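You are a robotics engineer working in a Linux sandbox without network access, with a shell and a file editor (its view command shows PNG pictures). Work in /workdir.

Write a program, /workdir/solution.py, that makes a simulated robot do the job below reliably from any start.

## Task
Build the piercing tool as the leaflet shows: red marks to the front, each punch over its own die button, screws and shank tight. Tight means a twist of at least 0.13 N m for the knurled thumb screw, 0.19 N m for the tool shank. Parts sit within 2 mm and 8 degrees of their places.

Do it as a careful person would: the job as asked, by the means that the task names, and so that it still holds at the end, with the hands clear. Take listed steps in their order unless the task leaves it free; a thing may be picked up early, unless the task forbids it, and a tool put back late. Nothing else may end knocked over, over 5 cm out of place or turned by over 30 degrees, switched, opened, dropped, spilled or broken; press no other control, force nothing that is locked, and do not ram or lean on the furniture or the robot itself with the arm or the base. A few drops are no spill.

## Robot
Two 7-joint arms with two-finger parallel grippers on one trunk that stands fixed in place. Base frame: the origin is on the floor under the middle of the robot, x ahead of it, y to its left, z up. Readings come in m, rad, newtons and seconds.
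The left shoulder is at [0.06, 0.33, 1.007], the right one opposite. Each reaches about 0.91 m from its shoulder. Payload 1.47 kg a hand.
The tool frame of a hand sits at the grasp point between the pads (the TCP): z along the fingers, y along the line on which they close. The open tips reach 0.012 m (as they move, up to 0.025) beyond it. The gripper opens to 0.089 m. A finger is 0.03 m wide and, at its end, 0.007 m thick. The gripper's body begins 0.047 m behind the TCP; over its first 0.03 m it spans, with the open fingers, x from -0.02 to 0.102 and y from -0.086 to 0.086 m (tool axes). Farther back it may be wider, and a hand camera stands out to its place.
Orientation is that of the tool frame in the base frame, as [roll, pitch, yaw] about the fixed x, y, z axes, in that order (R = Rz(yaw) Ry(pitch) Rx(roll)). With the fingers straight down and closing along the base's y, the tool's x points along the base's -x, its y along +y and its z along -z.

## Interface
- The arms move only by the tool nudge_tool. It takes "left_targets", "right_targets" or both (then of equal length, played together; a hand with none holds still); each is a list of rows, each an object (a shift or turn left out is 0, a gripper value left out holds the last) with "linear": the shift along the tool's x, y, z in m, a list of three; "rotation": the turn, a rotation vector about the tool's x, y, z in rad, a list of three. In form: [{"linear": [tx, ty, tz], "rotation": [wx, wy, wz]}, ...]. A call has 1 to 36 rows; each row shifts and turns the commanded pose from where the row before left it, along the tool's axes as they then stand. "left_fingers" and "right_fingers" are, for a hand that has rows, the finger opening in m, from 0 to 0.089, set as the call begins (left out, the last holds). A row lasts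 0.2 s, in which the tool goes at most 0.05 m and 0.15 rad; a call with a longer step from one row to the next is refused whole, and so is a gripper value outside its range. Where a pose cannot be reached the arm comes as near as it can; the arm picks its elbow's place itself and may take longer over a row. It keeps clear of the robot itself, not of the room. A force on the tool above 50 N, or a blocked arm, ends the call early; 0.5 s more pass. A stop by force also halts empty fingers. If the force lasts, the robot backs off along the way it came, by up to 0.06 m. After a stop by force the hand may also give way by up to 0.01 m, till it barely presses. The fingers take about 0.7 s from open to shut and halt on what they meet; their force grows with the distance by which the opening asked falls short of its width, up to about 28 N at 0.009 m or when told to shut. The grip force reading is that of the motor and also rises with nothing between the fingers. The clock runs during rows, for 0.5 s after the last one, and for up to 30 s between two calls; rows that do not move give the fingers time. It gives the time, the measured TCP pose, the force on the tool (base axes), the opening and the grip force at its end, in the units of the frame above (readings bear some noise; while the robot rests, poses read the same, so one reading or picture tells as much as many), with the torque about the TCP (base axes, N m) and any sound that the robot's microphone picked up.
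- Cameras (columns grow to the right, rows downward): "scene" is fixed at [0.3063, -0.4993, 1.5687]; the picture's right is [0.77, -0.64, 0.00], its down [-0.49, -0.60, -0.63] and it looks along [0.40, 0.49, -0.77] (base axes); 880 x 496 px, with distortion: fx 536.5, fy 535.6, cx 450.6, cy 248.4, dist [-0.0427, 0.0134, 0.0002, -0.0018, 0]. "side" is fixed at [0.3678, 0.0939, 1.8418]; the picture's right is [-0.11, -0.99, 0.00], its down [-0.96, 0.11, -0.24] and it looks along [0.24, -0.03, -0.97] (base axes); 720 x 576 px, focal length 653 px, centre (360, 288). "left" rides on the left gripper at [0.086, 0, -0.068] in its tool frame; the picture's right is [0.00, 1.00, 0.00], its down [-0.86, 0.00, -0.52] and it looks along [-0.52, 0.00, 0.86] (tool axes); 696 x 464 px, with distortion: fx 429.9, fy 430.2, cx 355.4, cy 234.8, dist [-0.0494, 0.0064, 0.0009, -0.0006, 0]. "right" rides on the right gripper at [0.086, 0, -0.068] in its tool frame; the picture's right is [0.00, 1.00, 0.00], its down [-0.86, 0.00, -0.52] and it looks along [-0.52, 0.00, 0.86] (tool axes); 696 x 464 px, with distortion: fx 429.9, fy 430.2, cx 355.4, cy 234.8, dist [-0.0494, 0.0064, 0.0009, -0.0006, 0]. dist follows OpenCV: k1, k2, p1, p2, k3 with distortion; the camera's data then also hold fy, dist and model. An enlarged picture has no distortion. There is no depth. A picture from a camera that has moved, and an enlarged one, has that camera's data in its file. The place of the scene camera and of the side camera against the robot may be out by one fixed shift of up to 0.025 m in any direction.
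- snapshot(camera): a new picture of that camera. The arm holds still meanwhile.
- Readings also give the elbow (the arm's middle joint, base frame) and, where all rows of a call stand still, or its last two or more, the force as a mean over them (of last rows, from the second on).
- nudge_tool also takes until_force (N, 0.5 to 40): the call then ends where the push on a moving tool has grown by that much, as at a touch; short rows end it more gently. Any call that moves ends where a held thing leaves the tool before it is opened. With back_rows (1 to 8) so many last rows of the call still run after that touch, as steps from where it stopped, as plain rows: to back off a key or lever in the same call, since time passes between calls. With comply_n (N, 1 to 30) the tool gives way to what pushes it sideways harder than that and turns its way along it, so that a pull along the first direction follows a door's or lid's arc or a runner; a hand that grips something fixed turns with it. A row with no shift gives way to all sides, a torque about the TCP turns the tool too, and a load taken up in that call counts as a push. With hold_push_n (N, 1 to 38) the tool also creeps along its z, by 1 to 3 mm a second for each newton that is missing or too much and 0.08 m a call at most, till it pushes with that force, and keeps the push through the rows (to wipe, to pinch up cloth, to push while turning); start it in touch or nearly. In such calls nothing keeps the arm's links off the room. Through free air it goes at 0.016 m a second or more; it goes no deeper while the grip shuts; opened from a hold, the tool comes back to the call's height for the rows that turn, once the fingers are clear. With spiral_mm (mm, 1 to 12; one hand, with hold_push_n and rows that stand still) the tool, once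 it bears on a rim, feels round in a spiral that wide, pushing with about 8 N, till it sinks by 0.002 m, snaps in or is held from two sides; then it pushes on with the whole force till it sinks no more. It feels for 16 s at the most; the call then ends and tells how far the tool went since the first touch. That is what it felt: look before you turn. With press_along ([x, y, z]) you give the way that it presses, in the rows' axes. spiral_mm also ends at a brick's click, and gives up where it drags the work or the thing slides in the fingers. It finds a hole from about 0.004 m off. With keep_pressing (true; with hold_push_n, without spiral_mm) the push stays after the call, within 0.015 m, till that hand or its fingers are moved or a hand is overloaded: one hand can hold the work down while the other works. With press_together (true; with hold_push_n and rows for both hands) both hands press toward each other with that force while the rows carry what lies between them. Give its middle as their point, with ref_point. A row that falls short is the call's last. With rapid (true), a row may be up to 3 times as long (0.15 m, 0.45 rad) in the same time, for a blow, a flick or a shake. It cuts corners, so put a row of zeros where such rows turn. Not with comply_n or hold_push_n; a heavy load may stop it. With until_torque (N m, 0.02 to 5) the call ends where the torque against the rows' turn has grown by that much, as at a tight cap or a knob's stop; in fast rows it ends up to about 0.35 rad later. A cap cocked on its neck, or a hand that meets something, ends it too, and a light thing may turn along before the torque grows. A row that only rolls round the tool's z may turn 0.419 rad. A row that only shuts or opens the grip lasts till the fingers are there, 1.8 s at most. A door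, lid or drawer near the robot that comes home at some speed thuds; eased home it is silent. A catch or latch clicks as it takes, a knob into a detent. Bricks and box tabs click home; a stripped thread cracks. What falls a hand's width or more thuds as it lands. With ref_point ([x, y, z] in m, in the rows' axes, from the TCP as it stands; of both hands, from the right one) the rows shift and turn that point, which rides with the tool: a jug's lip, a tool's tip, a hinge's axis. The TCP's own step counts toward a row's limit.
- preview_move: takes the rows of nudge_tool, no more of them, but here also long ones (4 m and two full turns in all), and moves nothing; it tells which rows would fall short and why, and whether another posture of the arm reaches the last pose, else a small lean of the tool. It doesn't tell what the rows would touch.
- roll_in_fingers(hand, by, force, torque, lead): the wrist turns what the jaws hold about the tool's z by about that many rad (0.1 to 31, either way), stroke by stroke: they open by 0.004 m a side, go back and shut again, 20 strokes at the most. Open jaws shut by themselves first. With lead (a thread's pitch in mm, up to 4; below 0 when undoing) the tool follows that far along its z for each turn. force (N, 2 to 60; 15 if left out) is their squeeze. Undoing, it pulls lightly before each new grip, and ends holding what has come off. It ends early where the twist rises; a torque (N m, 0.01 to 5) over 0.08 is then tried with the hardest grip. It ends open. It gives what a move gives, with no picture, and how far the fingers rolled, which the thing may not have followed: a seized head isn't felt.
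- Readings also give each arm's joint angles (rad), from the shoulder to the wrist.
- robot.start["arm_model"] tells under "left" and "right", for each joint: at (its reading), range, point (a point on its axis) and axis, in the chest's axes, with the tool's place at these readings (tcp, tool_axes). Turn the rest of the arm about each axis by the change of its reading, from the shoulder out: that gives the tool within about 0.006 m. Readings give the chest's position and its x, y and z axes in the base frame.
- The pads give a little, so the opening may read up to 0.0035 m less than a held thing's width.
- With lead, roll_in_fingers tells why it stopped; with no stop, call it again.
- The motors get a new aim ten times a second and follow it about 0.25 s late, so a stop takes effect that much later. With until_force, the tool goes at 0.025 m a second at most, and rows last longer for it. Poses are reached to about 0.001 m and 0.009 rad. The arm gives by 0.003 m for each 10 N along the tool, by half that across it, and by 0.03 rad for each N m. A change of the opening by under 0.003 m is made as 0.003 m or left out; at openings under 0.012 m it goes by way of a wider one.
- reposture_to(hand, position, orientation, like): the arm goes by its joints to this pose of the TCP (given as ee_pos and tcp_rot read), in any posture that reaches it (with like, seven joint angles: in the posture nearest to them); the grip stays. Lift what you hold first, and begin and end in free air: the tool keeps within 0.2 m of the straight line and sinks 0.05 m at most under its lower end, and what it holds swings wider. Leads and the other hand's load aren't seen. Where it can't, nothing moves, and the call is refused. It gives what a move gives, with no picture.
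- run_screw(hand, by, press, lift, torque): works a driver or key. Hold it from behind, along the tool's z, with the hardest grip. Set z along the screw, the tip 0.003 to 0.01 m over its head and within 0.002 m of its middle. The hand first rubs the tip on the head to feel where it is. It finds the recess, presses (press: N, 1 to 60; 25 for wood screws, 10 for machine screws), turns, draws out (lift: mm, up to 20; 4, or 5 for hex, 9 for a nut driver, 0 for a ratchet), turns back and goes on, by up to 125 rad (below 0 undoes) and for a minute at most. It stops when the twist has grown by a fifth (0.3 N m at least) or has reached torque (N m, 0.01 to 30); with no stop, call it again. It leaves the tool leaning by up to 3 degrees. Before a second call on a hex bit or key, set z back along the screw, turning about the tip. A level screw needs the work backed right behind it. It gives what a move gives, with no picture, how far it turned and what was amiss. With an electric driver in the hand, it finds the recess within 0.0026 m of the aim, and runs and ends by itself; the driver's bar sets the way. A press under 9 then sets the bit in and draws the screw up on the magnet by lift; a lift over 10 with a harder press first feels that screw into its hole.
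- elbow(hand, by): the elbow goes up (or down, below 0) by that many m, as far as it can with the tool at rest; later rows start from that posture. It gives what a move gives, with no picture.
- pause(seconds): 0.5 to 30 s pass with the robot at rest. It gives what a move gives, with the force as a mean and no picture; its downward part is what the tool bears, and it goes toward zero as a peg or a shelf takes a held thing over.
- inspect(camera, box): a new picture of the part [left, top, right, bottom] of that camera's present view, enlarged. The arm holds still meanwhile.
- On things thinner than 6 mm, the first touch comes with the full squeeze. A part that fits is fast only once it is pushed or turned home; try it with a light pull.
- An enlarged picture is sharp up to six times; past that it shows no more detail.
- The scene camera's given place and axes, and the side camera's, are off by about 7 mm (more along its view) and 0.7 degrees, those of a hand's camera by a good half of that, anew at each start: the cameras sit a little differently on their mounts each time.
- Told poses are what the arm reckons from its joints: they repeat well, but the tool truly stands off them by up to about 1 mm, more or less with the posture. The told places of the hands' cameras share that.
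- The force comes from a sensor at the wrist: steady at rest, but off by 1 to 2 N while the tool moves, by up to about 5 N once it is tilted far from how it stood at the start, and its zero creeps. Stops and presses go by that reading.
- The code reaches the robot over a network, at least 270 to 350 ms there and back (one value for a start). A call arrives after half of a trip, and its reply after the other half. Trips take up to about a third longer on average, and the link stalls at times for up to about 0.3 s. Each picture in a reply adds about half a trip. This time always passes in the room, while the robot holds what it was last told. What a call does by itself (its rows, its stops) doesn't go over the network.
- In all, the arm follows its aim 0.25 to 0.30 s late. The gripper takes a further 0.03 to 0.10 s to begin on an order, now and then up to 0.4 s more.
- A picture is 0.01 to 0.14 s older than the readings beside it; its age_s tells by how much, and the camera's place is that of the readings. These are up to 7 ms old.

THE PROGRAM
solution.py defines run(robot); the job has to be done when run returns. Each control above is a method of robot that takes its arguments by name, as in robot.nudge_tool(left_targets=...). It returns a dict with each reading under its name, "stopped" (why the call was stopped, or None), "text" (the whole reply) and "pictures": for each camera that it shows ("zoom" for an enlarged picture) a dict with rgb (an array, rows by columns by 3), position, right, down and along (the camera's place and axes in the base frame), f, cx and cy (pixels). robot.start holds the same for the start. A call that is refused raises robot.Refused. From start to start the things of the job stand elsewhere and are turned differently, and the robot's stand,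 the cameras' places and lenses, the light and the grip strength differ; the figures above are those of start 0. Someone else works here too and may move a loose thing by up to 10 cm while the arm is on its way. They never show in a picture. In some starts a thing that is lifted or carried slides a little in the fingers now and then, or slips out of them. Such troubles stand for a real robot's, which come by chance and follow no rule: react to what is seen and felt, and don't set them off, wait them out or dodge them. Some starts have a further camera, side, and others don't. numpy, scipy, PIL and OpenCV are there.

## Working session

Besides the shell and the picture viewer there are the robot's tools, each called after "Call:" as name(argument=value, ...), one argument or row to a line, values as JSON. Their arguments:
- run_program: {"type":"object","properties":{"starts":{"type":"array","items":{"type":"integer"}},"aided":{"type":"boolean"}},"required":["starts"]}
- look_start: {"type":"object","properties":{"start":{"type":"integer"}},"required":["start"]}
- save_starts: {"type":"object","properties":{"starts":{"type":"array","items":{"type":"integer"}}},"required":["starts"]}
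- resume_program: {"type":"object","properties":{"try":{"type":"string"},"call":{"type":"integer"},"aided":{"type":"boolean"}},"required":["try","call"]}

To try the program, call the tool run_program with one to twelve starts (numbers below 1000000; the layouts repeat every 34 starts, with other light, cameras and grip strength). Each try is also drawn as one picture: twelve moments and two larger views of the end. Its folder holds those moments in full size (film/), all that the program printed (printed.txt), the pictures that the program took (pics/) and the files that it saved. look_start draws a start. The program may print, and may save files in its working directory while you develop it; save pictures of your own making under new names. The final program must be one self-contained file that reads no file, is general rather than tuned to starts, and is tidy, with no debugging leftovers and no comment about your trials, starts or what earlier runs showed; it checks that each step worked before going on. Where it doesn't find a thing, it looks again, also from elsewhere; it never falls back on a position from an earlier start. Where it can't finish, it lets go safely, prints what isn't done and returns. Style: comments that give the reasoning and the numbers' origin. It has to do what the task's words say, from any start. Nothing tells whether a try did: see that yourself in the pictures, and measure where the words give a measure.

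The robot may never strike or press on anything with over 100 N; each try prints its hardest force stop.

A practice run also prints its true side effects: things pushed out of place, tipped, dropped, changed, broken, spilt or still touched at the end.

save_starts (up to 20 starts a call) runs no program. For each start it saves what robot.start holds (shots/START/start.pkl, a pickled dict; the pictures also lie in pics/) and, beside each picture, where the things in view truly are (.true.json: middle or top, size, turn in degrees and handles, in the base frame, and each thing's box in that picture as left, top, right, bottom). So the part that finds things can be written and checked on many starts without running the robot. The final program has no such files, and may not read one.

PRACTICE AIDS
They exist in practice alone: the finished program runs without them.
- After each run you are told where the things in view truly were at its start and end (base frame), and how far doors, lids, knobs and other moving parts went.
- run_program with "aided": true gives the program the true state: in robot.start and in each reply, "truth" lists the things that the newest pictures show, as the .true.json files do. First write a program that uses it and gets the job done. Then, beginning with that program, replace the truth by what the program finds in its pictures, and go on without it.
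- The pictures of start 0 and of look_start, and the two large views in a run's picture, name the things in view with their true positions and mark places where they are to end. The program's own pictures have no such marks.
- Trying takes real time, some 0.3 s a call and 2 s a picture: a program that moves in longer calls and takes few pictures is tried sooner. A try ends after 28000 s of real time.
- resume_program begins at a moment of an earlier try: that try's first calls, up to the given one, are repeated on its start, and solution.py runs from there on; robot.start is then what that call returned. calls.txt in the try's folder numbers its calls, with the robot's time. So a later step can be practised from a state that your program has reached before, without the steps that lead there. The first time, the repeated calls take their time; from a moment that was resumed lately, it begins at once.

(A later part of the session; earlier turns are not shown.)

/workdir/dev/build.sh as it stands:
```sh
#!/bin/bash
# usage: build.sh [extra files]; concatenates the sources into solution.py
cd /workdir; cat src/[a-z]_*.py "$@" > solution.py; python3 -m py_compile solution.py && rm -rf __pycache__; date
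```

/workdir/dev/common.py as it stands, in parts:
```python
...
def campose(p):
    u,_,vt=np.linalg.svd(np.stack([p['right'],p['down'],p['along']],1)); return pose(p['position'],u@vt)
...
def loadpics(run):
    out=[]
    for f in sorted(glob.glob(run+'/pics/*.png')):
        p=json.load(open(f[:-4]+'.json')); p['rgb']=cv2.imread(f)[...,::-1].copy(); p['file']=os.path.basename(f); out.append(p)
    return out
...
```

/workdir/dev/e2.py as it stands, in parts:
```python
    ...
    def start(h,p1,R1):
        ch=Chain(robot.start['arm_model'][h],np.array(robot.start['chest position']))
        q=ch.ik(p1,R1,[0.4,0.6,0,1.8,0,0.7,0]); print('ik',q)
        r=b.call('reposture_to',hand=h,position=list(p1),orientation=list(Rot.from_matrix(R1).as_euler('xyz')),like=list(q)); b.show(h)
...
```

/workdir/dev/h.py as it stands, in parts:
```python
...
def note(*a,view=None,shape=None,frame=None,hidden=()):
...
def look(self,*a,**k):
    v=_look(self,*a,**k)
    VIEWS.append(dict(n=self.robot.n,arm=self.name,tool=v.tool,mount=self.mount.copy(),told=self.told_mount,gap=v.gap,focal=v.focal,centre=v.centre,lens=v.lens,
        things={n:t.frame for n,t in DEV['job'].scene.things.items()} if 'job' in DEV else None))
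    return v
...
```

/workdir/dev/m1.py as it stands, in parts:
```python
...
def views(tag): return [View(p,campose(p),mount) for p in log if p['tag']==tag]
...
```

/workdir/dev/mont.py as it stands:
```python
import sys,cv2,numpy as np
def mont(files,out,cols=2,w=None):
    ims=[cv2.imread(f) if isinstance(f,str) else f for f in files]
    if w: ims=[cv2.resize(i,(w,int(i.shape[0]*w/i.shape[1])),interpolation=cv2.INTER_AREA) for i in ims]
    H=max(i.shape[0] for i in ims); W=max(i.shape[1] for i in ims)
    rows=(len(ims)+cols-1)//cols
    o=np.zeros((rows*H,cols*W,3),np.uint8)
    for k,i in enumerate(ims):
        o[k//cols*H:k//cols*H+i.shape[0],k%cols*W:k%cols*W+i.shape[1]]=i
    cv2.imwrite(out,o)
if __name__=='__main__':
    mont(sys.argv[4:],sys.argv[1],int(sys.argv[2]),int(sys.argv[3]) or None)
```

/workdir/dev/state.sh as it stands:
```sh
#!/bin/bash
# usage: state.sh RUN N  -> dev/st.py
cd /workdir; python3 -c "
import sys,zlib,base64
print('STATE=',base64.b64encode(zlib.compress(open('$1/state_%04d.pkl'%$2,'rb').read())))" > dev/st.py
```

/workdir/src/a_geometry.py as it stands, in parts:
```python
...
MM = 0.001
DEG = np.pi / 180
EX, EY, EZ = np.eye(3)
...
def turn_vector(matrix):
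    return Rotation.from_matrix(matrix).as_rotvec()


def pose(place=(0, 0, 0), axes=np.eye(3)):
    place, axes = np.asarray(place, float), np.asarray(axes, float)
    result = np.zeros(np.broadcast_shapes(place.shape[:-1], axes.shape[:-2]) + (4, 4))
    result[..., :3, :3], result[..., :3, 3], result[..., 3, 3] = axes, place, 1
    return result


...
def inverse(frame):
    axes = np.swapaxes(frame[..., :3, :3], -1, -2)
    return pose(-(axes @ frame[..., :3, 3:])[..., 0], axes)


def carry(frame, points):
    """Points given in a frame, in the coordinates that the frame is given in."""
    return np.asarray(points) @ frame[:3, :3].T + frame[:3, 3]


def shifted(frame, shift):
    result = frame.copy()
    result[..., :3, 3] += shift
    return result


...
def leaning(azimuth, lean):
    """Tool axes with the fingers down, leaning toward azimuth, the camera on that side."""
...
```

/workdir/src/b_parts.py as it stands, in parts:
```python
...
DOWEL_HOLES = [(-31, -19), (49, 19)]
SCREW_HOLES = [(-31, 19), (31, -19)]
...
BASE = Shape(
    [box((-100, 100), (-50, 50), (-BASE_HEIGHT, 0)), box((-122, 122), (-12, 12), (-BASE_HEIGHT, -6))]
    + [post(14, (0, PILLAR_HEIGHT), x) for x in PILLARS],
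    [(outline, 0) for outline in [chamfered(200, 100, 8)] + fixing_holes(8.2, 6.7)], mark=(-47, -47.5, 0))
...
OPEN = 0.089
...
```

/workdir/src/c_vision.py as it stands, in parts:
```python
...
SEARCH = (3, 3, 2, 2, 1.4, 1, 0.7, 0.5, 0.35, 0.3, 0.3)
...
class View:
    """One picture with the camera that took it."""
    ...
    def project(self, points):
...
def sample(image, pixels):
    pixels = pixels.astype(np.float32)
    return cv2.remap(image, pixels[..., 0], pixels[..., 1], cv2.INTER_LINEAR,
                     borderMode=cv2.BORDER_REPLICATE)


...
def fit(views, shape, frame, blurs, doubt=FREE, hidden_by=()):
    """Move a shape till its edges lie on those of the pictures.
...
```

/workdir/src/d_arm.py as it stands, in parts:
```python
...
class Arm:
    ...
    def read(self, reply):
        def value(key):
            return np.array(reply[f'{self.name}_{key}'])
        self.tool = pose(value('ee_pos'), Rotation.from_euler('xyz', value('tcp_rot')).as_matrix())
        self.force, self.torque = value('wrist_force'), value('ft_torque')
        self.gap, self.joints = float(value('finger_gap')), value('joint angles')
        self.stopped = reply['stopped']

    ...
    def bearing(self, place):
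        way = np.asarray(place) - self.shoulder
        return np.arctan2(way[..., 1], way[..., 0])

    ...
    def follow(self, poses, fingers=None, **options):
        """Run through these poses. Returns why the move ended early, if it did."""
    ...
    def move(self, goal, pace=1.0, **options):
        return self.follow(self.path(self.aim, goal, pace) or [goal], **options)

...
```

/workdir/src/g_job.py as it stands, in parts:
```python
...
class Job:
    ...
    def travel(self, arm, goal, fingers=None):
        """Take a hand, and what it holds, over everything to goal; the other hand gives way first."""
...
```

```bash
cd /workdir; cat runs/012_start2/log.txt | head -90; sed -n 34,62p runs/012_start2/trace.txt | cut -c1-330
```

```text
33 base [711.2  29.5 760.9] yaw -90.07 tilt 0.00
33 tray [ 705.1 -223.2  762.4] yaw -101.73 tilt 0.00
33 rack [970.7  -3.9 737. ] yaw -179.84 tilt 0.00
33 stand [569.9 137.4 738.8] yaw -82.78 tilt 0.00
33 leaflet [902.5  22.5 742.9] yaw -94.00 tilt 0.00
33 packing plate [606.3 335.1 755.6] yaw -73.51 tilt 1.79
33 die plate [688.8 359.5 755.1] yaw -73.30 tilt 0.63
33 stripper plate [771.8 384.3 755.3] yaw -73.45 tilt 1.04
33 punch holder [862.  446.3 757. ] yaw 118.74 tilt 3.77
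33 backing plate [569.4 137.2 756.9] yaw -83.31 tilt 0.50
33 left [-0.84 -1.41  4.24] [0.05 0.27 0.06]
33 right [ 0.97 -0.21 -1.25] [-0.41 -0.21 -0.22]
33 left dowel pin 0.1 right az  -60 lean  15 at [ 0.  0. 29.] w 8 drop 0.0 spare 104 49 twist -4 2 turn -0
35 seen [0.03 0.03 0.11] [ 0.01 -0.    0.04] 0.72
37 down [0.04 0.66 0.99] [ 0.15 -0.11 -0.19] [ 0.2 -0.1 -0.3] None
40 shut [-0.72 -0.19  0.06] [-0.14  0.01  0.2 ] [-1.7  1.2  0.1] 0.0082
41 up [ 0.4 -0.2 -0.2] 0.0082 None
42 joints [ 0.51  0.92  0.07  1.18 -0.1   0.79  0.09] 0.040551050903951884
43 held [ 0.17  0.39 -0.07] [ 0.26 -0.05  0.01] 0.59 [0.22 0.35 0.76]
43 guide [-0.15  0.19 -0.15] [ 0.   -0.   -0.01] 0.9 [0.13 0.12 0.3 ]
47 settled [ 0.17  0.01 15.98] [0.11 0.03 0.02] [ 0.  -0.1 -0.2]
48 held [ 0.23  0.72 -0.13] [ 0.38 -0.08  0.01] 0.63 [0.2  0.33 0.75]
48 guide [-0.14 -0.09 -0.07] [ 0.   -0.   -0.03] 0.9 [0.14 0.13 0.3 ]
52 settled [ 0.19  0.21 14.89] [-0.14 -0.26  0.17] [ 0.3 -0.2  0. ]
53   at 13.0 [ 0.39  0.21 12.59] [-0.14 -0.26  0.17] [ 0.5 -0.1  0. ] [0.03 0.1  0.01] None
54   at 11.0 [ 0.23  0.5  11.4 ] [-0.04 -0.21  0.17] [ 0.3 -0.7  1. ] [0.11 0.05 0.03] None
55   at 9.0 [ 0.13  0.6  11.4 ] [-0.04 -0.21  0.17] [-0.5 -1.   3.3] [0.05 0.08 0.02] None
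56   at 7.0 [-0.14  0.89 11.32] [ 0.05 -0.03  0.19] [-0.3 -0.1  5.1] [0.05 0.03 0.02] None
57   at 2.0 [ 0.59  0.26 11.39] [-0.2  -0.17  0.19] [0.3 0.  0.9] [0.03 0.09 0.02] stopped in row 6 (right hand): the force on the tool changed by as much as was asked; the commanded pose now lies on the row's line, as far along as the tool got
60 placed [0.14 0.09 0.16] [-0.02  0.03  0.  ] 0.25
60 right dowel pin 1.5 left  az -140 lean  45 at [ 3.  2. 36.] w 8 drop 0.0 spare 31 117 twist 40 41 turn -0
63 seen [0.44 0.57 0.07] [-0.01  0.01 -0.  ] 0.63
65 down [-0.85  1.09  0.03] [-0.02 -0.07  0.11] [-1.4 -1.7  0.1] None
68 shut [-0.14  0.27  0.74] [-0.02 -0.07  0.11] [-1.3 -1.6  0.2] 0.0082
69 up [-1.4 -1.5 -0.4] 0.0082 None
70 joints [ 0.03  0.89  0.55  1.63  0.32  0.03 -0.95] 0.6880980868777596
71 held [0.48 0.44 0.14] [ 0.14 -0.19  0.02] 0.59 [1.15 0.99 1.05]
71 guide [0.75 0.6  0.21] [ 0.   -0.    0.08] 0.85 [0.19 0.19 0.54]
75 settled [ 0.58  0.92 16.12] [ 0.18 -0.02  0.5 ] [-1.3 -1.2 -0.9]
76 held [0.21 0.19 0.06] [ 0.1  -0.11  0.  ] 0.53 [1.16 1.02 1.04]
76 guide [-0.13 -0.07 -0.01] [-0.   -0.    0.09] 0.9 [0.29 0.22 0.69]
80 settled [-0.1   0.01 14.89] [-0.16  0.14 -0.19] [-0.9 -1.6 -0.3]
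81   at 13.0 [ 1.1  -0.59 12.69] [-0.16  0.14 -0.19] [-0.7 -1.4 -0.3] [ 0.04 -0.14  0.16] None
82   at 11.0 [-0.17 -0.91 10.69] [-0.09  0.2  -0.1 ] [-1.1 -1.4 -0.7] [ 0.04 -0.2   0.18] None
83   at 9.0 [-0.   -0.79 10.49] [-0.16  0.14 -0.19] [-2.7 -0.9  2.5] [ 0.1  -0.15  0.19] None
84   at 7.0 [-0.2  -0.79  6.89] [-0.16  0.14 -0.19] [-1.2 -1.3 -0.7] [ 0.06 -0.19  0.18] None
85   at 2.0 [-0.3  -0.99  1.49] [-0.16  0.14 -0.19] [-1.1 -1.6 -0.2] [ 0.08 -0.18  0.2 ] None
86   at 0.0 [-0.15 -0.69  0.11] [-0.05  0.08 -0.15] [-1.1 -1.3  1.8] [ 0.02 -0.2   0.18] None
87   at -2.0 [-0.1  -0.71  0.18] [-0.18 -0.41 -0.15] [-2.9 -0.8  5.1] [ 0.08 -0.2   0.22] None
88   at -2.0 [-0.1  -0.71  0.18] [-0.18 -0.41 -0.15] [-3.  -0.7  5.2] [ 0.08 -0.21  0.23] None
91 placed [ 0.11 -0.09  1.01] [ 0.03  0.03 -0.  ] 0.63
91 packing plate 3.3 left  az -180 lean  20 at [19.  0.  4.] w 56 drop 2.8 spare 186 34 twist 82 71 turn 0
93 seen [-0.4   0.03  0.56] [ 1.41  0.62 -0.02] 0.75
95 down [-0.79  0.11  0.27] [-0.07  0.08  0.37] [-0.2 -1.  -0.5] None
98 shut [-0.04  0.24  0.54] [-0.22 -0.2  -0.33] [-0.1 -1.3  0.1] 0.0562
99 up [-0.5 -0.6 -3. ] 0.0562 None
100 joints [ 0.1   1.03  0.49  1.03 -0.11  1.01 -1.17] 1.218525193918974
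101 held [-1.11  0.23 -0.16] [0.09 0.67 0.16] 0.6 [0.15 0.1  0.25]
101 guide [-0.08 -0.2  -0.29] [-0.    0.    0.01] 0.88 [0.13 0.16 0.23]
105 settled [-0.19  0.13 36.55] [ 0.18 -0.47  0.32] [-0.4 -1.  -2.9]
106 held [0.02 0.43 0.04] [ 0.18  0.59 -0.01] 0.56 [0.16 0.12 0.27]
106 guide [-0.02 -0.11 -0.09] [-0.   -0.    0.02] 0.94 [0.14 0.16 0.22]
110 settled [-0.05  0.1  36.22] [-0.1   0.28 -0.28] [-0.5 -0.7 -2.7]
111   at 34.0 [ 0.05  0.2  34.32] [-0.1   0.28 -0.28] [-0.2 -0.8 -2.3] [ 0.07 -0.07  0.01] None
112   at 32.0 [ 0.35  0.3  32.62] [-0.1   0.28 -0.28] [-0.3 -0.7 -2.4] [ 0.05 -0.07  0.02] None
113   at 30.0 [ 0.5   0.6  32.04] [ 0.12 -0.07 -0.32] [-1.  -0.7  0.9] [-0.05 -0.19  0.04] None
114   at 28.0 [ 0.17  0.84 31.9 ] [ 0.01 -0.24 -0.24] [-0.8 -0.7  3.1] [-0.11 -0.19  0.03] None
115   at 23.0 [ 0.25  1.52 28.76] [ 0.17 -0.41 -0.29] [-1.4 -0.5  5.6] [-0.18 -0.25  0.03] None
116   at 18.0 [-1.7  -0.46 18.  ] [-0.26  0.16 -0.29] [ 0.  -0.5 -0.7] [ 0.04 -0.17  0.05] stopped in row 6 (left hand): the force on the tool changed by as much as was asked; the commanded pose now lies on the row's line, as far along as the tool got
119 placed [-0.16  0.01  1.11] [-0.   -0.01  0.01] 0.11
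119 die plate 1.7 left  az -180 lean  15 at [0. 0. 5.] w 56 drop 1.3 spare 110 33 twist 83 70 turn 0
121 seen [ 0.13 -0.11  1.43] [ 0.7   0.41 -0.13] 0.84
123 down [1.53 0.44 1.85] [ 0.19  0.22 -0.18] [-0.6 -0.6  0.2] None
126 shut [ 0.08 -0.38 -0.29] [-0.32 -0.    0.21] [-2.4 -1.1  0.2] 0.0562
127 up [-0.7 -0.9 -5.7] 0.0562 None
128 joints [ 0.11  1.02  0.46  1.01 -0.16  1.07 -1.16] 1.2224209940309705
129 held [-0.1   0.01 -0.27] [-0.02  0.54  0.03] 0.25 [0.24 0.16 0.38]
129 guide [-0.38 -0.12  0.06] [-0.   -0.   -0.02] 0.95 [0.43 0.1  0.19]
131 settled [-0.04 -0.01 30.95] [-0.09 -0.1  -0.1 ] [-1.  -1.1 -2.7]
132 held [-0.64  0.06 -0.34] [-0.03  0.34  0.27] 0.22 [0.24 0.14 0.36]
132 guide [-0.11  0.32 -0.1 ] [0. 0. 0.] 0.97 [0.47 0.12 0.19]
136 settled [ 0.6  -0.67 30.15] [-0.42 -0.14  0.13] [-0.3 -0.1 -4.5]
137   at 28.0 [ 0.84 -0.17 29.77] [-0.21 -0.43  0.08] [-0.6  0.4 -2. ] [-0.08 -0.15  0.03] None
138   at 26.0 [ 0.54 -0.07 28.07] [-0.21 -0.43  0.08] [-0.9  0.8 -1.7] [-0.16 -0.13  0.  ] None
139   at 24.0 [-0.2  -0.67 23.45] [-0.42 -0.14  0.13] [-0.9 -0.4 -0.1] [ 0.05 -0.13  0.04] stopped in row 4 (left hand): the force on the tool changed by as much as was asked; the commanded pose now lies on the row's line, as far along as the tool got
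142 placed [ 0.01 -0.01 -0.21] [ 0.01 -0.01 -0.03] 0.18
52 108.0 nudge r 1 {} [688.   57.4 816.3] [ 0.51  0.94  0.08  1.14 -0.09  0.81  0.08] F [ 0.3 -0.2  0. ] gap 0.0082 
53 109.6 nudge r 4 {'until_force': 6} [688.   57.2 814. ] [ 0.51  0.94  0.08  1.15 -0.09  0.81  0.08] F [ 0.5 -0.1  0. ] gap 0.0082 
54 111.3 nudge r 4 {'until_force': 6} [688.2  57.3 812.8] [ 0.51  0.95  0.08  1.15 -0.09  0.81  0.08] F [ 0.3 -0.7  1. ] gap 0.0082 
55 113.0 nudge r 4 {'until_force': 6} [688.3  57.4 812.8] [ 0.51  0.95  0.08  1.15 -0.09  0.81  0.08] F [-0.5 -1.   3.3] gap 0.0082 
56 114.7 nudge r 4 {'until_force': 6} [688.5  57.5 812.7] [ 0.5   0.94  0.08  1.15 -0.09  0.8   0.08] F [-0.3 -0.1  5.1] gap 0.0082 
57 116.9 nudge r 6 {'until_force': 6} [688.1  56.9 812.8] [ 0.5   0.95  0.08  1.15 -0.09  0.81  0.08] F [0.3 0.  0.9] gap 0.0082 stopped in row 6 (right hand): the force on the tool changed by as much as was asked; the commanded pose now lies on the row's line, as far along as the tool got
58 118.2 nudge r 1 {'right_fingers': 0.013000000000000001} [687.3  57.4 812.7] [ 0.51  0.94  0.08  1.15 -0.09  0.81  0.08] F [ 0.3 -0.6  0.1] gap 0.0129 
59 120.0 nudge r 1 {'until_force': 8} [687.7  57.2 837.8] [ 0.5   0.91  0.08  1.13 -0.09  0.85  0.08] F [ 0.8 -0.3 -0.2] gap 0.0129 
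61 125.5 nudge r 18 {} [ 418.5 -379.5 1040. ] [ 0.09 -0.63 -0.21  2.46 -0.11  1.04 -0.04] F [ 0.3 -0.2 -0.4] gap 0.0129 
62 130.8 nudge l 22 {'left_fingers': 0.016} [ 707.2 -188.3  831.1] [ 0.42  1.14  0.4   1.05  0.18  0.31 -0.77] F [-1.4 -1.6 -0.2] gap 0.0156 
64 132.7 nudge l 1 {} [ 707.8 -187.7  820.2] [ 0.42  1.16  0.41  1.04  0.18  0.3  -0.78] F [-1.4 -1.   0. ] gap 0.0156 
65 134.5 nudge l 1 {'until_force': 8} [ 707.6 -187.8  797. ] [ 0.42  1.22  0.42  1.02  0.17  0.28 -0.8 ] F [-1.4 -1.7  0.1] gap 0.0156 
66 135.6 nudge l 1 {} [ 707.5 -187.7  797. ] [ 0.42  1.22  0.42  1.02  0.17  0.28 -0.8 ] F [-1.3 -1.8  0.1] gap 0.0156 
67 136.7 nudge l 1 {} [ 708.8 -188.2  796.9] [ 0.42  1.22  0.41  1.01  0.17  0.28 -0.79] F [-1.2 -1.6  0.4] gap 0.0156 
68 137.9 nudge l 1 {'left_fingers': 0.0} [ 708.8 -188.3  797. ] [ 0.42  1.22  0.41  1.01  0.17  0.28 -0.79] F [-1.3 -1.6  0.2] gap 0.0082 
69 139.8 nudge l 1 {'until_force': 20} [ 708.8 -187.8  822. ] [ 0.42  1.17  0.41  1.03  0.17  0.3  -0.77] F [-1.4 -1.5 -0.4] gap 0.0082 
70 143.4 nudge l 13 {} [720.4  -8.3 820.5] [ 0.03  0.89  0.55  1.63  0.32  0.03 -0.95] F [-1.  -1.5 -0.4] gap 0.0082 
72 145.1 nudge l 1 {} [722.  -10.1 816.4] [ 0.03  0.9   0.55  1.62  0.32  0.03 -0.95] F [-1.1 -1.6 -0.3] gap 0.0082 
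73 146.2 nudge l 1 {} [721.7 -10.3 815.7] [ 0.04  0.9   0.53  1.61  0.32  0.04 -0.94] F [-1.4 -1.6 -0.4] gap 0.0082 
74 147.3 nudge l 1 {} [721.9  -9.6 816.5] [ 0.03  0.9   0.55  1.62  0.32  0.03 -0.95] F [-0.8 -1.5 -0.2] gap 0.0082 
75 148.4 nudge l 1 {} [722.9 -10.6 816.6] [ 0.04  0.9   0.54  1.61  0.32  0.02 -0.94] F [-1.3 -1.2 -0.9] gap 0.0082 
77 150.1 nudge l 1 {} [721.9  -9.8 815.7] [ 0.04  0.9   0.53  1.61  0.32  0.04 -0.94] F [-1.1 -1.4 -0.5] gap 0.0082 
78 151.2 nudge l 1 {} [723.3  -9.5 815.6] [ 0.04  0.9   0.54  1.61  0.32  0.02 -0.94] F [-1.3 -1.3 -0.9] gap 0.0082 
79 152.3 nudge l 1 {} [723.1  -9.6 816.2] [ 0.04  0.9   0.53  1.61  0.32  0.04 -0.94] F [-1.  -1.4 -0.3] gap 0.0082 
80 153.4 nudge l 1 {} [723.   -9.7 816. ] [ 0.04  0.9   0.53  1.61  0.32  0.04 -0.94] F [-0.9 -1.6 -0.3] gap 0.0082 
81 155.1 nudge l 4 {'until_force': 6} [722.4 -10.9 813.8] [ 0.04  0.9   0.53  1.61  0.32  0.04 -0.94] F [-0.7 -1.4 -0.3] gap 0.0082 
82 156.8 nudge l 4 {'until_force': 6} [722.   -9.7 811.8] [ 0.04  0.91  0.54  1.61  0.32  0.04 -0.94] F [-1.1 -1.4 -0.7] gap 0.0082 
83 158.5 nudge l 4 {'until_force': 6} [722.2  -9.8 811.6] [ 0.04  0.91  0.54  1.61  0.31  0.04 -0.94] F [-2.7 -0.9  2.5] gap 0.0082 
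84 160.2 nudge l 4 {'until_force': 6} [722.2  -9.6 808. ] [ 0.04  0.92  0.54  1.61  0.31  0.03 -0.94] F [-1.2 -1.3 -0.7] gap 0.0082 
```

View /workdir/start0/pics/000_scene.png

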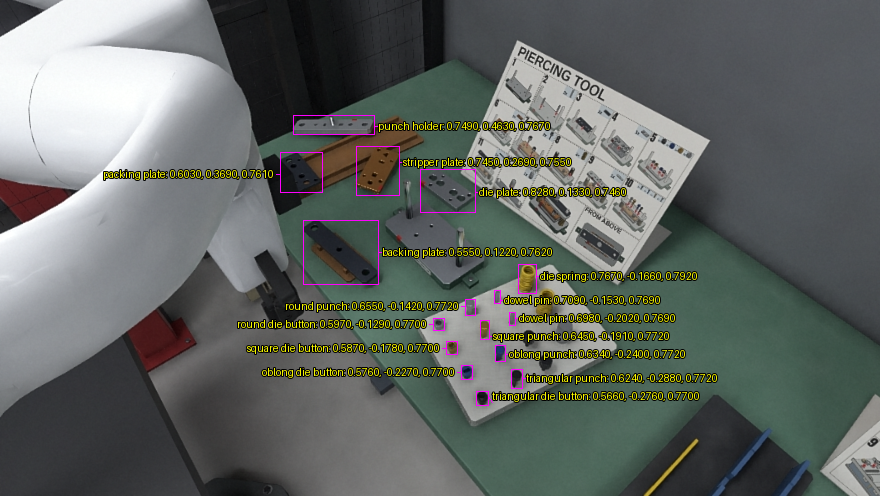

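```bash
cd /workdir; cat > dev/m11.py <<'E'
exec(open('/workdir/dev/common.py').read())
import re
V=pickle.load(open('runs/012_start2/views.pkl','rb'))
tr={}
for l in open('runs/012_start2/trace.txt'):
    m=re.match(r'(\d+) \S+ \S+ (\w) \d+ \{.*?\} \[(.*?)\] \[(.*?)\]',l)
    if m: tr[int(m[1])]=(m[2],np.array(m[3].split(),float))
for v in V:
    n=v['n']-1
    if n in tr: print(v['n'],v['arm'],tr[n][0],np.round(v['tool'][:3,3]*1e3-tr[n][1],2))
E
python3 dev/m11.py; ls runs/012_start2; head -c 1500 runs/012_start2/calls.txt; cat runs/012_start2/pics/$(ls runs/012_start2/pics | grep json | sed -n 20p)
```

```text
4 left l [ 0.91 -0.05 -0.18]
6 left l [ 0.83  0.54 -0.03]
8 left l [ 0.61 -0.13  0.37]
10 left l [ 1.45 -0.02  0.29]
12 left l [1.05 0.27 0.7 ]
14 left l [0.94 0.2  0.55]
16 left l [ 0.66 -0.26  0.27]
18 left l [ 1.   -0.09  0.51]
21 right r [ 0.74 -0.54  0.58]
23 right r [ 0.74 -0.25  0.17]
25 right r [ 1.05 -0.59  0.5 ]
27 right r [ 1.34 -0.47  0.53]
29 right r [0.12 0.12 0.44]
31 right r [0.63 0.04 0.17]
33 right r [0.52 0.22 0.53]
35 right r [ 1.04 -0.28  0.5 ]
43 right r [ 1.13 -0.43  0.32]
48 right r [0.89 0.03 0.56]
60 right r [ 1.24 -0.26  0.47]
63 left l [ 0.57  0.23 -0.13]
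71 left l [ 0.71 -0.71  0.2 ]
76 left l [0.69 0.01 0.6 ]
91 left l [ 0.89 -0.59  0.35]
93 left l [ 0.55 -0.46 -0.15]
101 left l [ 0.86 -0.22  0.52]
106 left l [ 0.61 -0.33  0.4 ]
119 left l [ 0.57 -0.88  0.07]
121 left l [ 0.42 -0.77  0.3 ]
129 left l [ 0.28 -0.7   0.12]
132 left l [ 0.94 -0.5   0.2 ]
142 left l [ 0.49 -0.25  0.33]
calls.txt
film
film.png
log.txt
n0035_seen.jpg
n0043_guide.jpg
n0043_held.jpg
n0048_guide.jpg
n0048_held.jpg
n0060_placed.jpg
n0063_seen.jpg
n0071_guide.jpg
n0071_held.jpg
n0076_guide.jpg
n0076_held.jpg
n0091_placed.jpg
n0093_seen.jpg
n0101_guide.jpg
n0101_held.jpg
n0106_guide.jpg
n0106_held.jpg
n0119_placed.jpg
n0121_seen.jpg
n0129_guide.jpg
n0129_held.jpg
n0132_guide.jpg
n0132_held.jpg
n0142_placed.jpg
pics
printed.txt
solution.py
state_0033.pkl
state_0060.pkl
state_0091.pkl
state_0119.pkl
state_0142.pkl
trace.txt
views.pkl
1 3.6 s reposture_to
2 7.3 s reposture_to
3 9.8 s nudge_tool
4 10.2 s snapshot
5 12.6 s nudge_tool
6 13.0 s snapshot
7 16.0 s nudge_tool
8 16.4 s snapshot
9 18.8 s nudge_tool
10 19.1 s snapshot
11 23.3 s nudge_tool
12 23.7 s snapshot
13 27.1 s nudge_tool
14 27.4 s snapshot
15 31.5 s nudge_tool
16 31.8 s snapshot
17 34.5 s nudge_tool
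18 34.9 s snapshot
19 39.3 s nudge_tool
20 42.0 s nudge_tool
21 42.3 s snapshot
22 44.8 s nudge_tool
23 45.1 s snapshot
24 47.9 s nudge_tool
25 48.2 s snapshot
26 50.5 s nudge_tool
27 50.8 s snapshot
28 55.6 s nudge_tool
29 56.0 s snapshot
30 60.0 s nudge_tool
31 60.4 s snapshot
32 62.9 s nudge_tool
33 63.3 s snapshot
34 86.1 s nudge_tool
35 86.4 s inspect
36 87.7 s nudge_tool
37 89.5 s nudge_tool
38 90.6 s nudge_tool
39 91.8 s nudge_tool
40 93.2 s nudge_tool
41 95.2 s nudge_tool
42 98.2 s nudge_tool
43 98.5 s inspect
44 99.8 s nudge_tool
45 100.9 s nudge_tool
46 102.1 s nudge_tool
47 103.1 s nudge_tool
48 103.4 s inspect
49 104.7 s nudge_tool
50 105.8 s nudge_tool
51 106.9 s nudge_tool
52 108.0 s nudge_tool
53 109.6 s nudge_tool
54 111.3 s nudge_tool
55 113.0 s nudge_tool
56 114.7 s nudge_tool
57 116.9 s nudge_tool
58 118.2 s nudge_tool
59 120.0 s nudge_tool
60 120.4 s inspect
61 125.5 s nudge_tool
62 130.8 s nudge_tool
63 131.2 s inspect
64 132.7 s nudge_tool
65 134.5 s nudge_tool
66 135.6 s nudge_tool
67 136.7 s nudge_tool
68 137.9 s nudge_tool
69 139.8 s nudge_tool
70 143.4 s nudge_tool
71 143.7 s inspect
72 145.1 s nudge_tool
73 146.2 s nudge{"position": [0.7824, -0.133, 0.9185], "right": [0.3188, -0.9478, -0.0019], "down": [-0.91, -0.3067, 0.2792], "along": [-0.2652, -0.0873, -0.9603], "f": 1760.4, "cx": 361.8, "cy": 72.9, "age_s": 0.024}
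```

```bash
cd /workdir; cat > dev/m12.py <<'E'
exec(open('/workdir/dev/common.py').read())
for s in range(17):
    st=pickle.load(open(f'shots/{s}/start.pkl','rb')); o=[]
    for h in ('left','right'):
        tool=pose(st[h+'_ee_pos'],Rotation.from_euler('xyz',st[h+'_tcp_rot']).as_matrix())
        m=inverse(tool)@campose(st['pictures'][h]); o.append('%s %s'%(np.round(m[:3,3]*1e3,1),np.round(Rotation.from_matrix(m[:3,:3]).as_euler('zyx',degrees=True),2)))
    print(s,*o)
E
python3 dev/m12.py
cat > dev/e6.py <<'E'
@guarded
def run(job):
    arm=job.right; sc=job.scene
    goal=pose(carry(sc.base.frame,[0.02,-0.02,0.13]),leaning(arm.bearing(sc.base.frame[:3,3]),20*DEG))
    job.travel(arm,goal)
    def rec(tag):
        v=arm.look(np.array([sc.base.frame[:3,3]]))
        a=arm.aim
        def d(f): return '%s %s'%(np.round((f[:3,3]-a[:3,3])*1e3,2),np.round(turn_vector(f[:3,:3]@a[:3,:3].T)/DEG,2))
        note(tag,'read',d(arm.tool),'cam',d(v.tool),np.round(arm.joints,3))
    rec('start')
    for ax,n in ((EX,6),(-EX,6),(EY,4),(-EY,4),(-EZ,4),(EZ,3)):
        for i in range(n):
            arm.move(shifted(arm.aim,ax*0.3*MM*(1 if ax[2]==0 else 5))); rec(str(ax))
    arm.follow([arm.aim]*3); rec('still')
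    arm.follow([arm.aim]*3); rec('still')
E
dev/state.sh runs/012_start2 33; dev/build.sh dev/st.py dev/h.py dev/e6.py
```

```text
0 [ 86.7   0.5 -67.7] [ 90.07 -31.12   0.  ] [ 86.4   0.4 -67.6] [ 90.   -31.16  -0.01]
1 [ 87.2  -0.1 -67.7] [ 90.   -31.19  -0.06] [ 87.5  -0.1 -67.7] [ 90.09 -31.16  -0.02]
2 [ 86.1   0.1 -67.7] [ 90.01 -31.12   0.01] [ 85.8  -0.3 -67.1] [ 89.84 -31.11  -0.07]
3 [ 86.4  -0.2 -68. ] [ 89.95 -31.1   -0.08] [ 86.2  -0.3 -67.4] [ 89.81 -31.06  -0.13]
4 [ 86.8  -0.1 -67.9] [ 89.92 -31.05   0.03] [ 86.9  -0.1 -67.4] [ 89.83 -31.03  -0.08]
5 [ 86.1   0.5 -67.7] [ 90.11 -31.08  -0.01] [ 85.1   0.2 -65.9] [ 90.08 -31.14  -0.03]
6 [ 86.7   0.3 -67.7] [ 90.   -31.14  -0.01] [ 86.6   0.3 -67.3] [ 90.01 -31.15  -0.03]
7 [ 86.9  -0.1 -68.1] [ 89.99 -31.16  -0.04] [ 87.    0.7 -67.3] [ 89.97 -31.15   0.05]
8 [ 85.8  -0.5 -67.8] [ 90.02 -31.1    0.03] [ 86.1  -0.2 -67.4] [ 90.06 -31.1    0.12]
9 [ 86.8  -0.4 -67.9] [ 90.1  -31.22   0.04] [ 87.1  -0.3 -67.5] [ 90.1  -31.2    0.04]
10 [ 86.7  -0.6 -67.5] [ 90.04 -31.11  -0.08] [ 86.5  -0.7 -67.5] [ 90.11 -31.14   0.05]
11 [ 86.1   0.9 -68.1] [ 90.03 -31.11   0.05] [ 86.    0.4 -67.4] [ 89.93 -31.07  -0.02]
12 [ 86.2  -0.2 -68.2] [ 89.94 -31.01   0.07] [ 86.3  -0.2 -67.4] [ 89.96 -31.05   0.03]
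13 [ 87.2   0.2 -67.6] [ 89.95 -31.06  -0.03] [ 87.6   0.2 -67.2] [ 89.88 -31.08  -0.02]
14 [ 86.9  -0.8 -67.5] [ 89.94 -31.18  -0.1 ] [ 87.1  -0.1 -67.1] [ 90.04 -31.19   0.01]
15 [ 87.    0.1 -67.4] [ 89.97 -31.12  -0.07] [ 86.9   0.  -67.7] [ 90.02 -31.06  -0.03]
16 [ 87.3   0.  -67.7] [ 89.99 -31.03   0.05] [ 87.6   0.2 -67.2] [ 90.01 -31.06   0.03]
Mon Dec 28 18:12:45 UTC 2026
```

Call:
resume_program(
  try="runs/012_start2",
  call=33,
  aided=true,
)

```text
start 2: the program ran to its end; ended at 113 s after 60 calls; force stops 0; side effects: none; picture: runs/013_start2/film.png
truly, at the start (base frame, m): packing plate middle [0.606, 0.336, 0.761], turned -74.0 degrees; die plate middle [0.688, 0.36, 0.764], turned -74.0 degrees; stripper plate middle [0.771, 0.385, 0.764], turned -74.0 degrees; punch holder middle [0.861, 0.447, 0.775], turned 118.0 degrees; backing plate middle [0.568, 0.138, 0.762], turned -83.0 degrees; round die button middle [0.614, -0.127, 0.77], turned -102.0 degrees; round punch middle [0.671, -0.139, 0.772], turned -102.0 degrees; square die button middle [0.603, -0.176, 0.77], turned -102.0 degrees; square punch middle [0.661, -0.188, 0.772], turned -102.0 degrees; oblong die button middle [0.593, -0.225, 0.77], turned -102.0 degrees; oblong punch middle [0.651, -0.237, 0.772], turned -102.0 degrees; triangular die button middle [0.583, -0.274, 0.77], turned -102.0 degrees; triangular punch middle [0.641, -0.286, 0.772], turned -102.0 degrees; dowel pin middle [0.725, -0.15, 0.769], turned -102.0 degrees; die spring middle [0.784, -0.163, 0.792], turned -102.0 degrees; dowel pin middle [0.715, -0.199, 0.769], turned -102.0 degrees
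truly, at the end (base frame, m): packing plate middle [0.606, 0.336, 0.761], turned -74.0 degrees; die plate middle [0.688, 0.36, 0.764], turned -74.0 degrees; stripper plate middle [0.771, 0.385, 0.764], turned -74.0 degrees; punch holder middle [0.861, 0.447, 0.775], turned 118.0 degrees; backing plate middle [0.568, 0.138, 0.762], turned -83.0 degrees; round die button middle [0.614, -0.127, 0.77], turned -102.0 degrees; round punch middle [0.671, -0.139, 0.772], turned -102.0 degrees; square die button middle [0.603, -0.176, 0.77], turned -102.0 degrees; square punch middle [0.661, -0.188, 0.772], turned -102.0 degrees; oblong die button middle [0.593, -0.225, 0.77], turned -102.0 degrees; oblong punch middle [0.651, -0.237, 0.772], turned -102.0 degrees; triangular die button middle [0.583, -0.274, 0.77], turned -102.0 degrees; triangular punch middle [0.641, -0.286, 0.772], turned -102.0 degrees; dowel pin middle [0.725, -0.15, 0.769], turned -102.0 degrees; die spring middle [0.784, -0.163, 0.792], turned -102.0 degrees; dowel pin middle [0.715, -0.199, 0.769], turned -102.0 degrees
```

```bash
cd /workdir; cat runs/013_start2/log.txt
```

```text
35 start read [-0.01 -0.72 -0.1 ] [-0.27 -0.14 -0.01] cam [ 0.94 -1.32  0.24] [-0.32 -0.02 -0.05] [ 0.44  0.68  0.07  1.41 -0.07  0.7   0.02]
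37 [1. 0. 0.] read [-0.21 -0.62 -0.3 ] [-0.27 -0.02  0.01] cam [ 0.74 -1.39  0.34] [-0.31 -0.02 -0.06] [ 0.44  0.68  0.07  1.41 -0.07  0.7   0.02]
39 [1. 0. 0.] read [-0.51 -0.62 -0.4 ] [-0.27 -0.02  0.01] cam [ 0.44 -1.39  0.34] [-0.31 -0.02 -0.06] [ 0.44  0.68  0.07  1.41 -0.07  0.7   0.02]
41 [1. 0. 0.] read [-0.31  0.28 -0.4 ] [-0.27 -0.02  0.01] cam [ 0.74 -0.29  0.13] [-0.31 -0.02 -0.06] [ 0.44  0.69  0.07  1.41 -0.07  0.7   0.02]
43 [1. 0. 0.] read [ 0.59 -0.62 -0.2 ] [-0.27 -0.02  0.01] cam [ 1.41 -0.7   0.35] [-0.31 -0.01 -0.06] [ 0.44  0.69  0.07  1.4  -0.07  0.7   0.02]
45 [1. 0. 0.] read [ 0.19 -0.42 -0.1 ] [-0.27 -0.02  0.01] cam [ 1.12 -0.7   0.45] [-0.32 -0.01 -0.06] [ 0.44  0.69  0.07  1.4  -0.07  0.7   0.02]
47 [1. 0. 0.] read [-0.11 -0.52 -0.2 ] [-0.27 -0.02  0.01] cam [ 0.82 -0.7   0.45] [-0.32 -0.01 -0.06] [ 0.44  0.69  0.07  1.4  -0.07  0.7   0.02]
49 [-1. -0. -0.] read [ 0.19 -0.52 -0.1 ] [-0.27 -0.02  0.01] cam [ 1.12 -0.7   0.45] [-0.32 -0.01 -0.06] [ 0.44  0.69  0.07  1.4  -0.07  0.7   0.02]
51 [-1. -0. -0.] read [ 0.49 -0.52 -0.2 ] [-0.27 -0.02  0.01] cam [ 1.42 -0.7   0.45] [-0.32 -0.01 -0.06] [ 0.44  0.69  0.07  1.4  -0.07  0.7   0.02]
53 [-1. -0. -0.] read [ 0.79 -0.42 -0.2 ] [-0.27 -0.02  0.01] cam [ 1.72 -0.7   0.45] [-0.32 -0.01 -0.06] [ 0.44  0.69  0.07  1.4  -0.07  0.7   0.02]
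55 [-1. -0. -0.] read [-0.01  0.08 -0.2 ] [-0.27 -0.02  0.01] cam [ 1.03 -0.22  0.35] [-0.32 -0.01 -0.05] [ 0.44  0.69  0.07  1.41 -0.07  0.7   0.03]
57 [-1. -0. -0.] read [ 0.39 -0.12 -0.3 ] [-0.27 -0.02  0.01] cam [ 1.32 -0.22  0.25] [-0.33 -0.01 -0.05] [ 0.44  0.69  0.07  1.41 -0.07  0.7   0.02]
59 [-1. -0. -0.] read [ 0.29 -0.92 -0.1 ] [-0.27 -0.02  0.01] cam [ 1.33 -0.9   0.14] [-0.32 -0.02 -0.06] [ 0.44  0.68  0.07  1.41 -0.07  0.7   0.02]
61 [0. 1. 0.] read [ 0.19 -1.22 -0.3 ] [-0.27 -0.02  0.01] cam [ 1.33 -1.21  0.05] [-0.32 -0.02 -0.06] [ 0.44  0.68  0.07  1.41 -0.07  0.7   0.02]
63 [0. 1. 0.] read [ 0.59 -0.52 -0.5 ] [-0.27 -0.02  0.01] cam [ 1.5  -0.83  0.37] [-0.33  0.01 -0.05] [ 0.44  0.69  0.07  1.41 -0.07  0.7   0.02]
65 [0. 1. 0.] read [-0.11 -0.32 -0.1 ] [-0.27 -0.02  0.01] cam [ 0.95 -0.46  0.32] [-0.3  -0.03 -0.07] [ 0.44  0.68  0.07  1.41 -0.07  0.7   0.03]
67 [0. 1. 0.] read [-0.11 -0.72 -0.3 ] [-0.27 -0.02  0.01] cam [ 0.94 -0.76  0.23] [-0.3  -0.03 -0.08] [ 0.44  0.69  0.07  1.41 -0.07  0.7   0.03]
69 [-0. -1. -0.] read [-0.11 -0.42 -0.3 ] [-0.27 -0.02  0.01] cam [ 0.93 -0.46  0.23] [-0.3  -0.03 -0.08] [ 0.44  0.69  0.07  1.41 -0.07  0.7   0.03]
71 [-0. -1. -0.] read [-0.11 -0.12 -0.3 ] [-0.27 -0.02  0.01] cam [ 0.94 -0.16  0.23] [-0.3  -0.03 -0.08] [ 0.44  0.69  0.07  1.41 -0.07  0.7   0.03]
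73 [-0. -1. -0.] read [ 0.69 -0.32 -0.4 ] [-0.27 -0.02  0.01] cam [ 1.6  -0.5   0.16] [-0.31  0.   -0.05] [ 0.44  0.69  0.07  1.41 -0.07  0.7   0.02]
75 [-0. -1. -0.] read [ 0.29 -0.92 -0.1 ] [-0.22 -0.12  0.01] cam [ 1.23 -1.07  0.34] [-0.3  -0.02 -0.06] [ 0.44  0.68  0.07  1.41 -0.07  0.7   0.02]
77 [-0. -0. -1.] read [ 0.19 -0.82  0.  ] [-0.32 -0.04 -0.01] cam [ 1.03 -1.01  0.25] [-0.32 -0.01 -0.05] [ 0.44  0.69  0.07  1.41 -0.07  0.7   0.02]
79 [-0. -0. -1.] read [ 0.49 -0.92 -0.5 ] [-0.32 -0.04 -0.01] cam [ 1.3  -1.    0.06] [-0.31 -0.   -0.06] [ 0.44  0.69  0.07  1.41 -0.07  0.69  0.02]
81 [-0. -0. -1.] read [ 0.39 -0.82  0.  ] [-0.32 -0.04 -0.01] cam [ 1.02 -1.2   0.65] [-0.32 -0.01 -0.07] [ 0.44  0.69  0.07  1.42 -0.07  0.69  0.02]
83 [-0. -0. -1.] read [ 0.29 -0.82 -0.5 ] [-0.32 -0.04 -0.01] cam [ 1.45 -1.    0.03] [-0.31 -0.03 -0.05] [ 0.44  0.69  0.07  1.42 -0.07  0.69  0.02]
85 [0. 0. 1.] read [ 0.49 -0.92 -0.2 ] [-0.27 -0.14 -0.01] cam [ 1.07 -0.99  0.62] [-0.31 -0.04 -0.06] [ 0.44  0.69  0.07  1.42 -0.07  0.69  0.02]
87 [0. 0. 1.] read [ 0.59 -0.42  0.  ] [-0.27 -0.14 -0.01] cam [ 1.32 -0.1   0.15] [-0.32 -0.02 -0.07] [ 0.44  0.69  0.07  1.41 -0.07  0.69  0.03]
89 [0. 0. 1.] read [ 0.39 -0.22  0.4 ] [-0.32 -0.04 -0.01] cam [ 1.35 -0.39  0.83] [-0.31 -0.03 -0.06] [ 0.44  0.69  0.07  1.41 -0.07  0.7   0.03]
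91 still read [ 0.49 -0.12  0.2 ] [-0.32 -0.04 -0.01] cam [ 1.33 -0.4   0.64] [-0.31 -0.02 -0.06] [ 0.44  0.69  0.07  1.41 -0.07  0.7   0.03]
93 still read [ 0.49 -0.12  0.2 ] [-0.32 -0.04 -0.01] cam [ 1.33 -0.3   0.64] [-0.32 -0.02 -0.06] [ 0.44  0.69  0.07  1.41 -0.07  0.7   0.03]
```

```bash
cd /workdir; cat > dev/m13.py <<'E'
exec(open('/workdir/dev/common.py').read())
P=loadpics('runs/013_start2'); P=[p for p in P if 'zoom' in p['file']]
print(len(P),P[0]['file'],P[0]['f'])
base=pickle.load(open('runs/012_start2/state_0033.pkl','rb'))['things']['base']['frame']
C0=campose(P[0])
def rect(p):
    # rectify with first camera's position but own orientation/intrinsics
    C=campose(p).copy(); C[:3,3]=C0[:3,3]
    v=View(p,C,np.eye(4),0.089)
    xs=np.arange(-18,18,0.1); X,Y=np.meshgrid(xs,xs)
    pts=base[:3,3]+np.stack([X,Y,0*X],-1)*MM
    return sample(v.rgb,v.project(pts)).mean(2).astype(np.float32)
cv2.imwrite('v/t.png',np.hstack([P[0]['rgb'][...,::-1],P[-1]['rgb'][...,::-1]]))
E
python3 dev/m13.py
```

```text
30 045_zoom.png 2562.3
```

View /workdir/v/t.png

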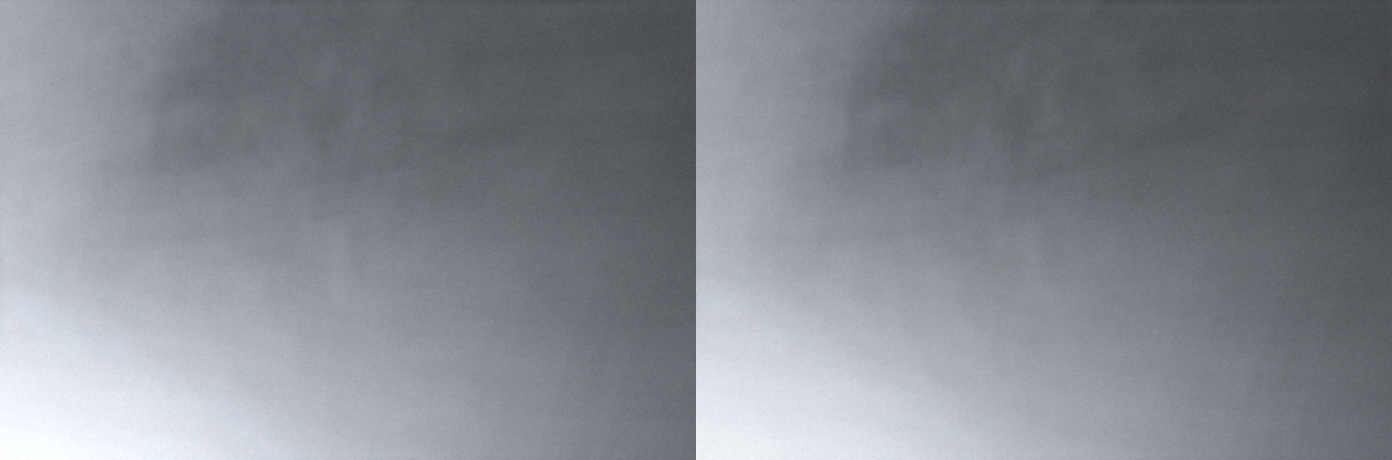

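```bash
cd /workdir; cat > dev/e6.py <<'E'
@guarded
def run(job):
    arm=job.right; sc=job.scene
    goal=pose(carry(sc.base.frame,[0.0,-0.03,0.07]),leaning(0.,20*DEG))
    job.travel(arm,goal,OPEN)
    first=[]
    def rec(tag):
        v=arm.look(carry(sc.base.frame,np.array([(*h,0) for h in DOWEL_HOLES+SCREW_HOLES])*MM))
        a=arm.aim
        def d(f): return '%s %s'%(np.round((f[:3,3]-a[:3,3])*1e3,2),np.round(turn_vector(f[:3,:3]@a[:3,:3].T)/DEG,2))
        told=v.tool.copy(); v.tool=pose(a[:3,3],told[:3,:3])
        f=fit([v],BASE,sc.base.frame,SEARCH[3:]+(0.2,0.2),(3*MM,3*MM,3*MM,1e-5,1e-5,1e-5))
        note(tag,'read',d(arm.tool),'cam',d(told),'true',np.round((sc.base.frame-f.frame)[:3,3]*1e3,2),round(f.support,2),view=v if tag=='start' else None,shape=BASE,frame=f.frame)
    rec('start')
    for ax,n in ((EX,6),(-EX,6),(EY,4),(-EY,4),(-EZ,4),(EZ,3)):
        for i in range(n):
            arm.move(shifted(arm.aim,ax*0.3*MM*(1 if ax[2]==0 else 5))); rec(str(ax))
    arm.follow([arm.aim]*3); rec('still')
    for i in range(3):
        a=arm.aim; arm.move(shifted(a,np.array([30,30*(i-1),30])*MM)); arm.move(a); rec('back')
E
dev/build.sh dev/st.py dev/h.py dev/e6.py
```

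```text
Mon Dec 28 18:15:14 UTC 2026
```

Call:
resume_program(
  try="runs/012_start2",
  call=33,
  aided=true,
)

```text
start 2: the program ran to its end; ended at 123 s after 67 calls; force stops 0; side effects: none; picture: runs/014_start2/film.png
truly, at the start (base frame, m): packing plate middle [0.606, 0.336, 0.761], turned -74.0 degrees; die plate middle [0.688, 0.36, 0.764], turned -74.0 degrees; stripper plate middle [0.771, 0.385, 0.764], turned -74.0 degrees; punch holder middle [0.861, 0.447, 0.775], turned 118.0 degrees; backing plate middle [0.568, 0.138, 0.762], turned -83.0 degrees; round die button middle [0.614, -0.127, 0.77], turned -102.0 degrees; round punch middle [0.671, -0.139, 0.772], turned -102.0 degrees; square die button middle [0.603, -0.176, 0.77], turned -102.0 degrees; square punch middle [0.661, -0.188, 0.772], turned -102.0 degrees; oblong die button middle [0.593, -0.225, 0.77], turned -102.0 degrees; oblong punch middle [0.651, -0.237, 0.772], turned -102.0 degrees; triangular die button middle [0.583, -0.274, 0.77], turned -102.0 degrees; triangular punch middle [0.641, -0.286, 0.772], turned -102.0 degrees; dowel pin middle [0.725, -0.15, 0.769], turned -102.0 degrees; die spring middle [0.784, -0.163, 0.792], turned -102.0 degrees; dowel pin middle [0.715, -0.199, 0.769], turned -102.0 degrees
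truly, at the end (base frame, m): packing plate middle [0.606, 0.336, 0.761], turned -74.0 degrees; die plate middle [0.688, 0.36, 0.764], turned -74.0 degrees; stripper plate middle [0.771, 0.385, 0.764], turned -74.0 degrees; punch holder middle [0.861, 0.447, 0.775], turned 118.0 degrees; backing plate middle [0.568, 0.138, 0.762], turned -83.0 degrees; round die button middle [0.614, -0.127, 0.77], turned -102.0 degrees; round punch middle [0.671, -0.139, 0.772], turned -102.0 degrees; square die button middle [0.603, -0.176, 0.77], turned -102.0 degrees; square punch middle [0.661, -0.188, 0.772], turned -102.0 degrees; oblong die button middle [0.593, -0.225, 0.77], turned -102.0 degrees; oblong punch middle [0.651, -0.237, 0.772], turned -102.0 degrees; triangular die button middle [0.583, -0.274, 0.77], turned -102.0 degrees; triangular punch middle [0.641, -0.286, 0.772], turned -102.0 degrees; dowel pin middle [0.725, -0.15, 0.769], turned -102.0 degrees; die spring middle [0.784, -0.163, 0.792], turned -102.0 degrees; dowel pin middle [0.715, -0.199, 0.769], turned -102.0 degrees
```

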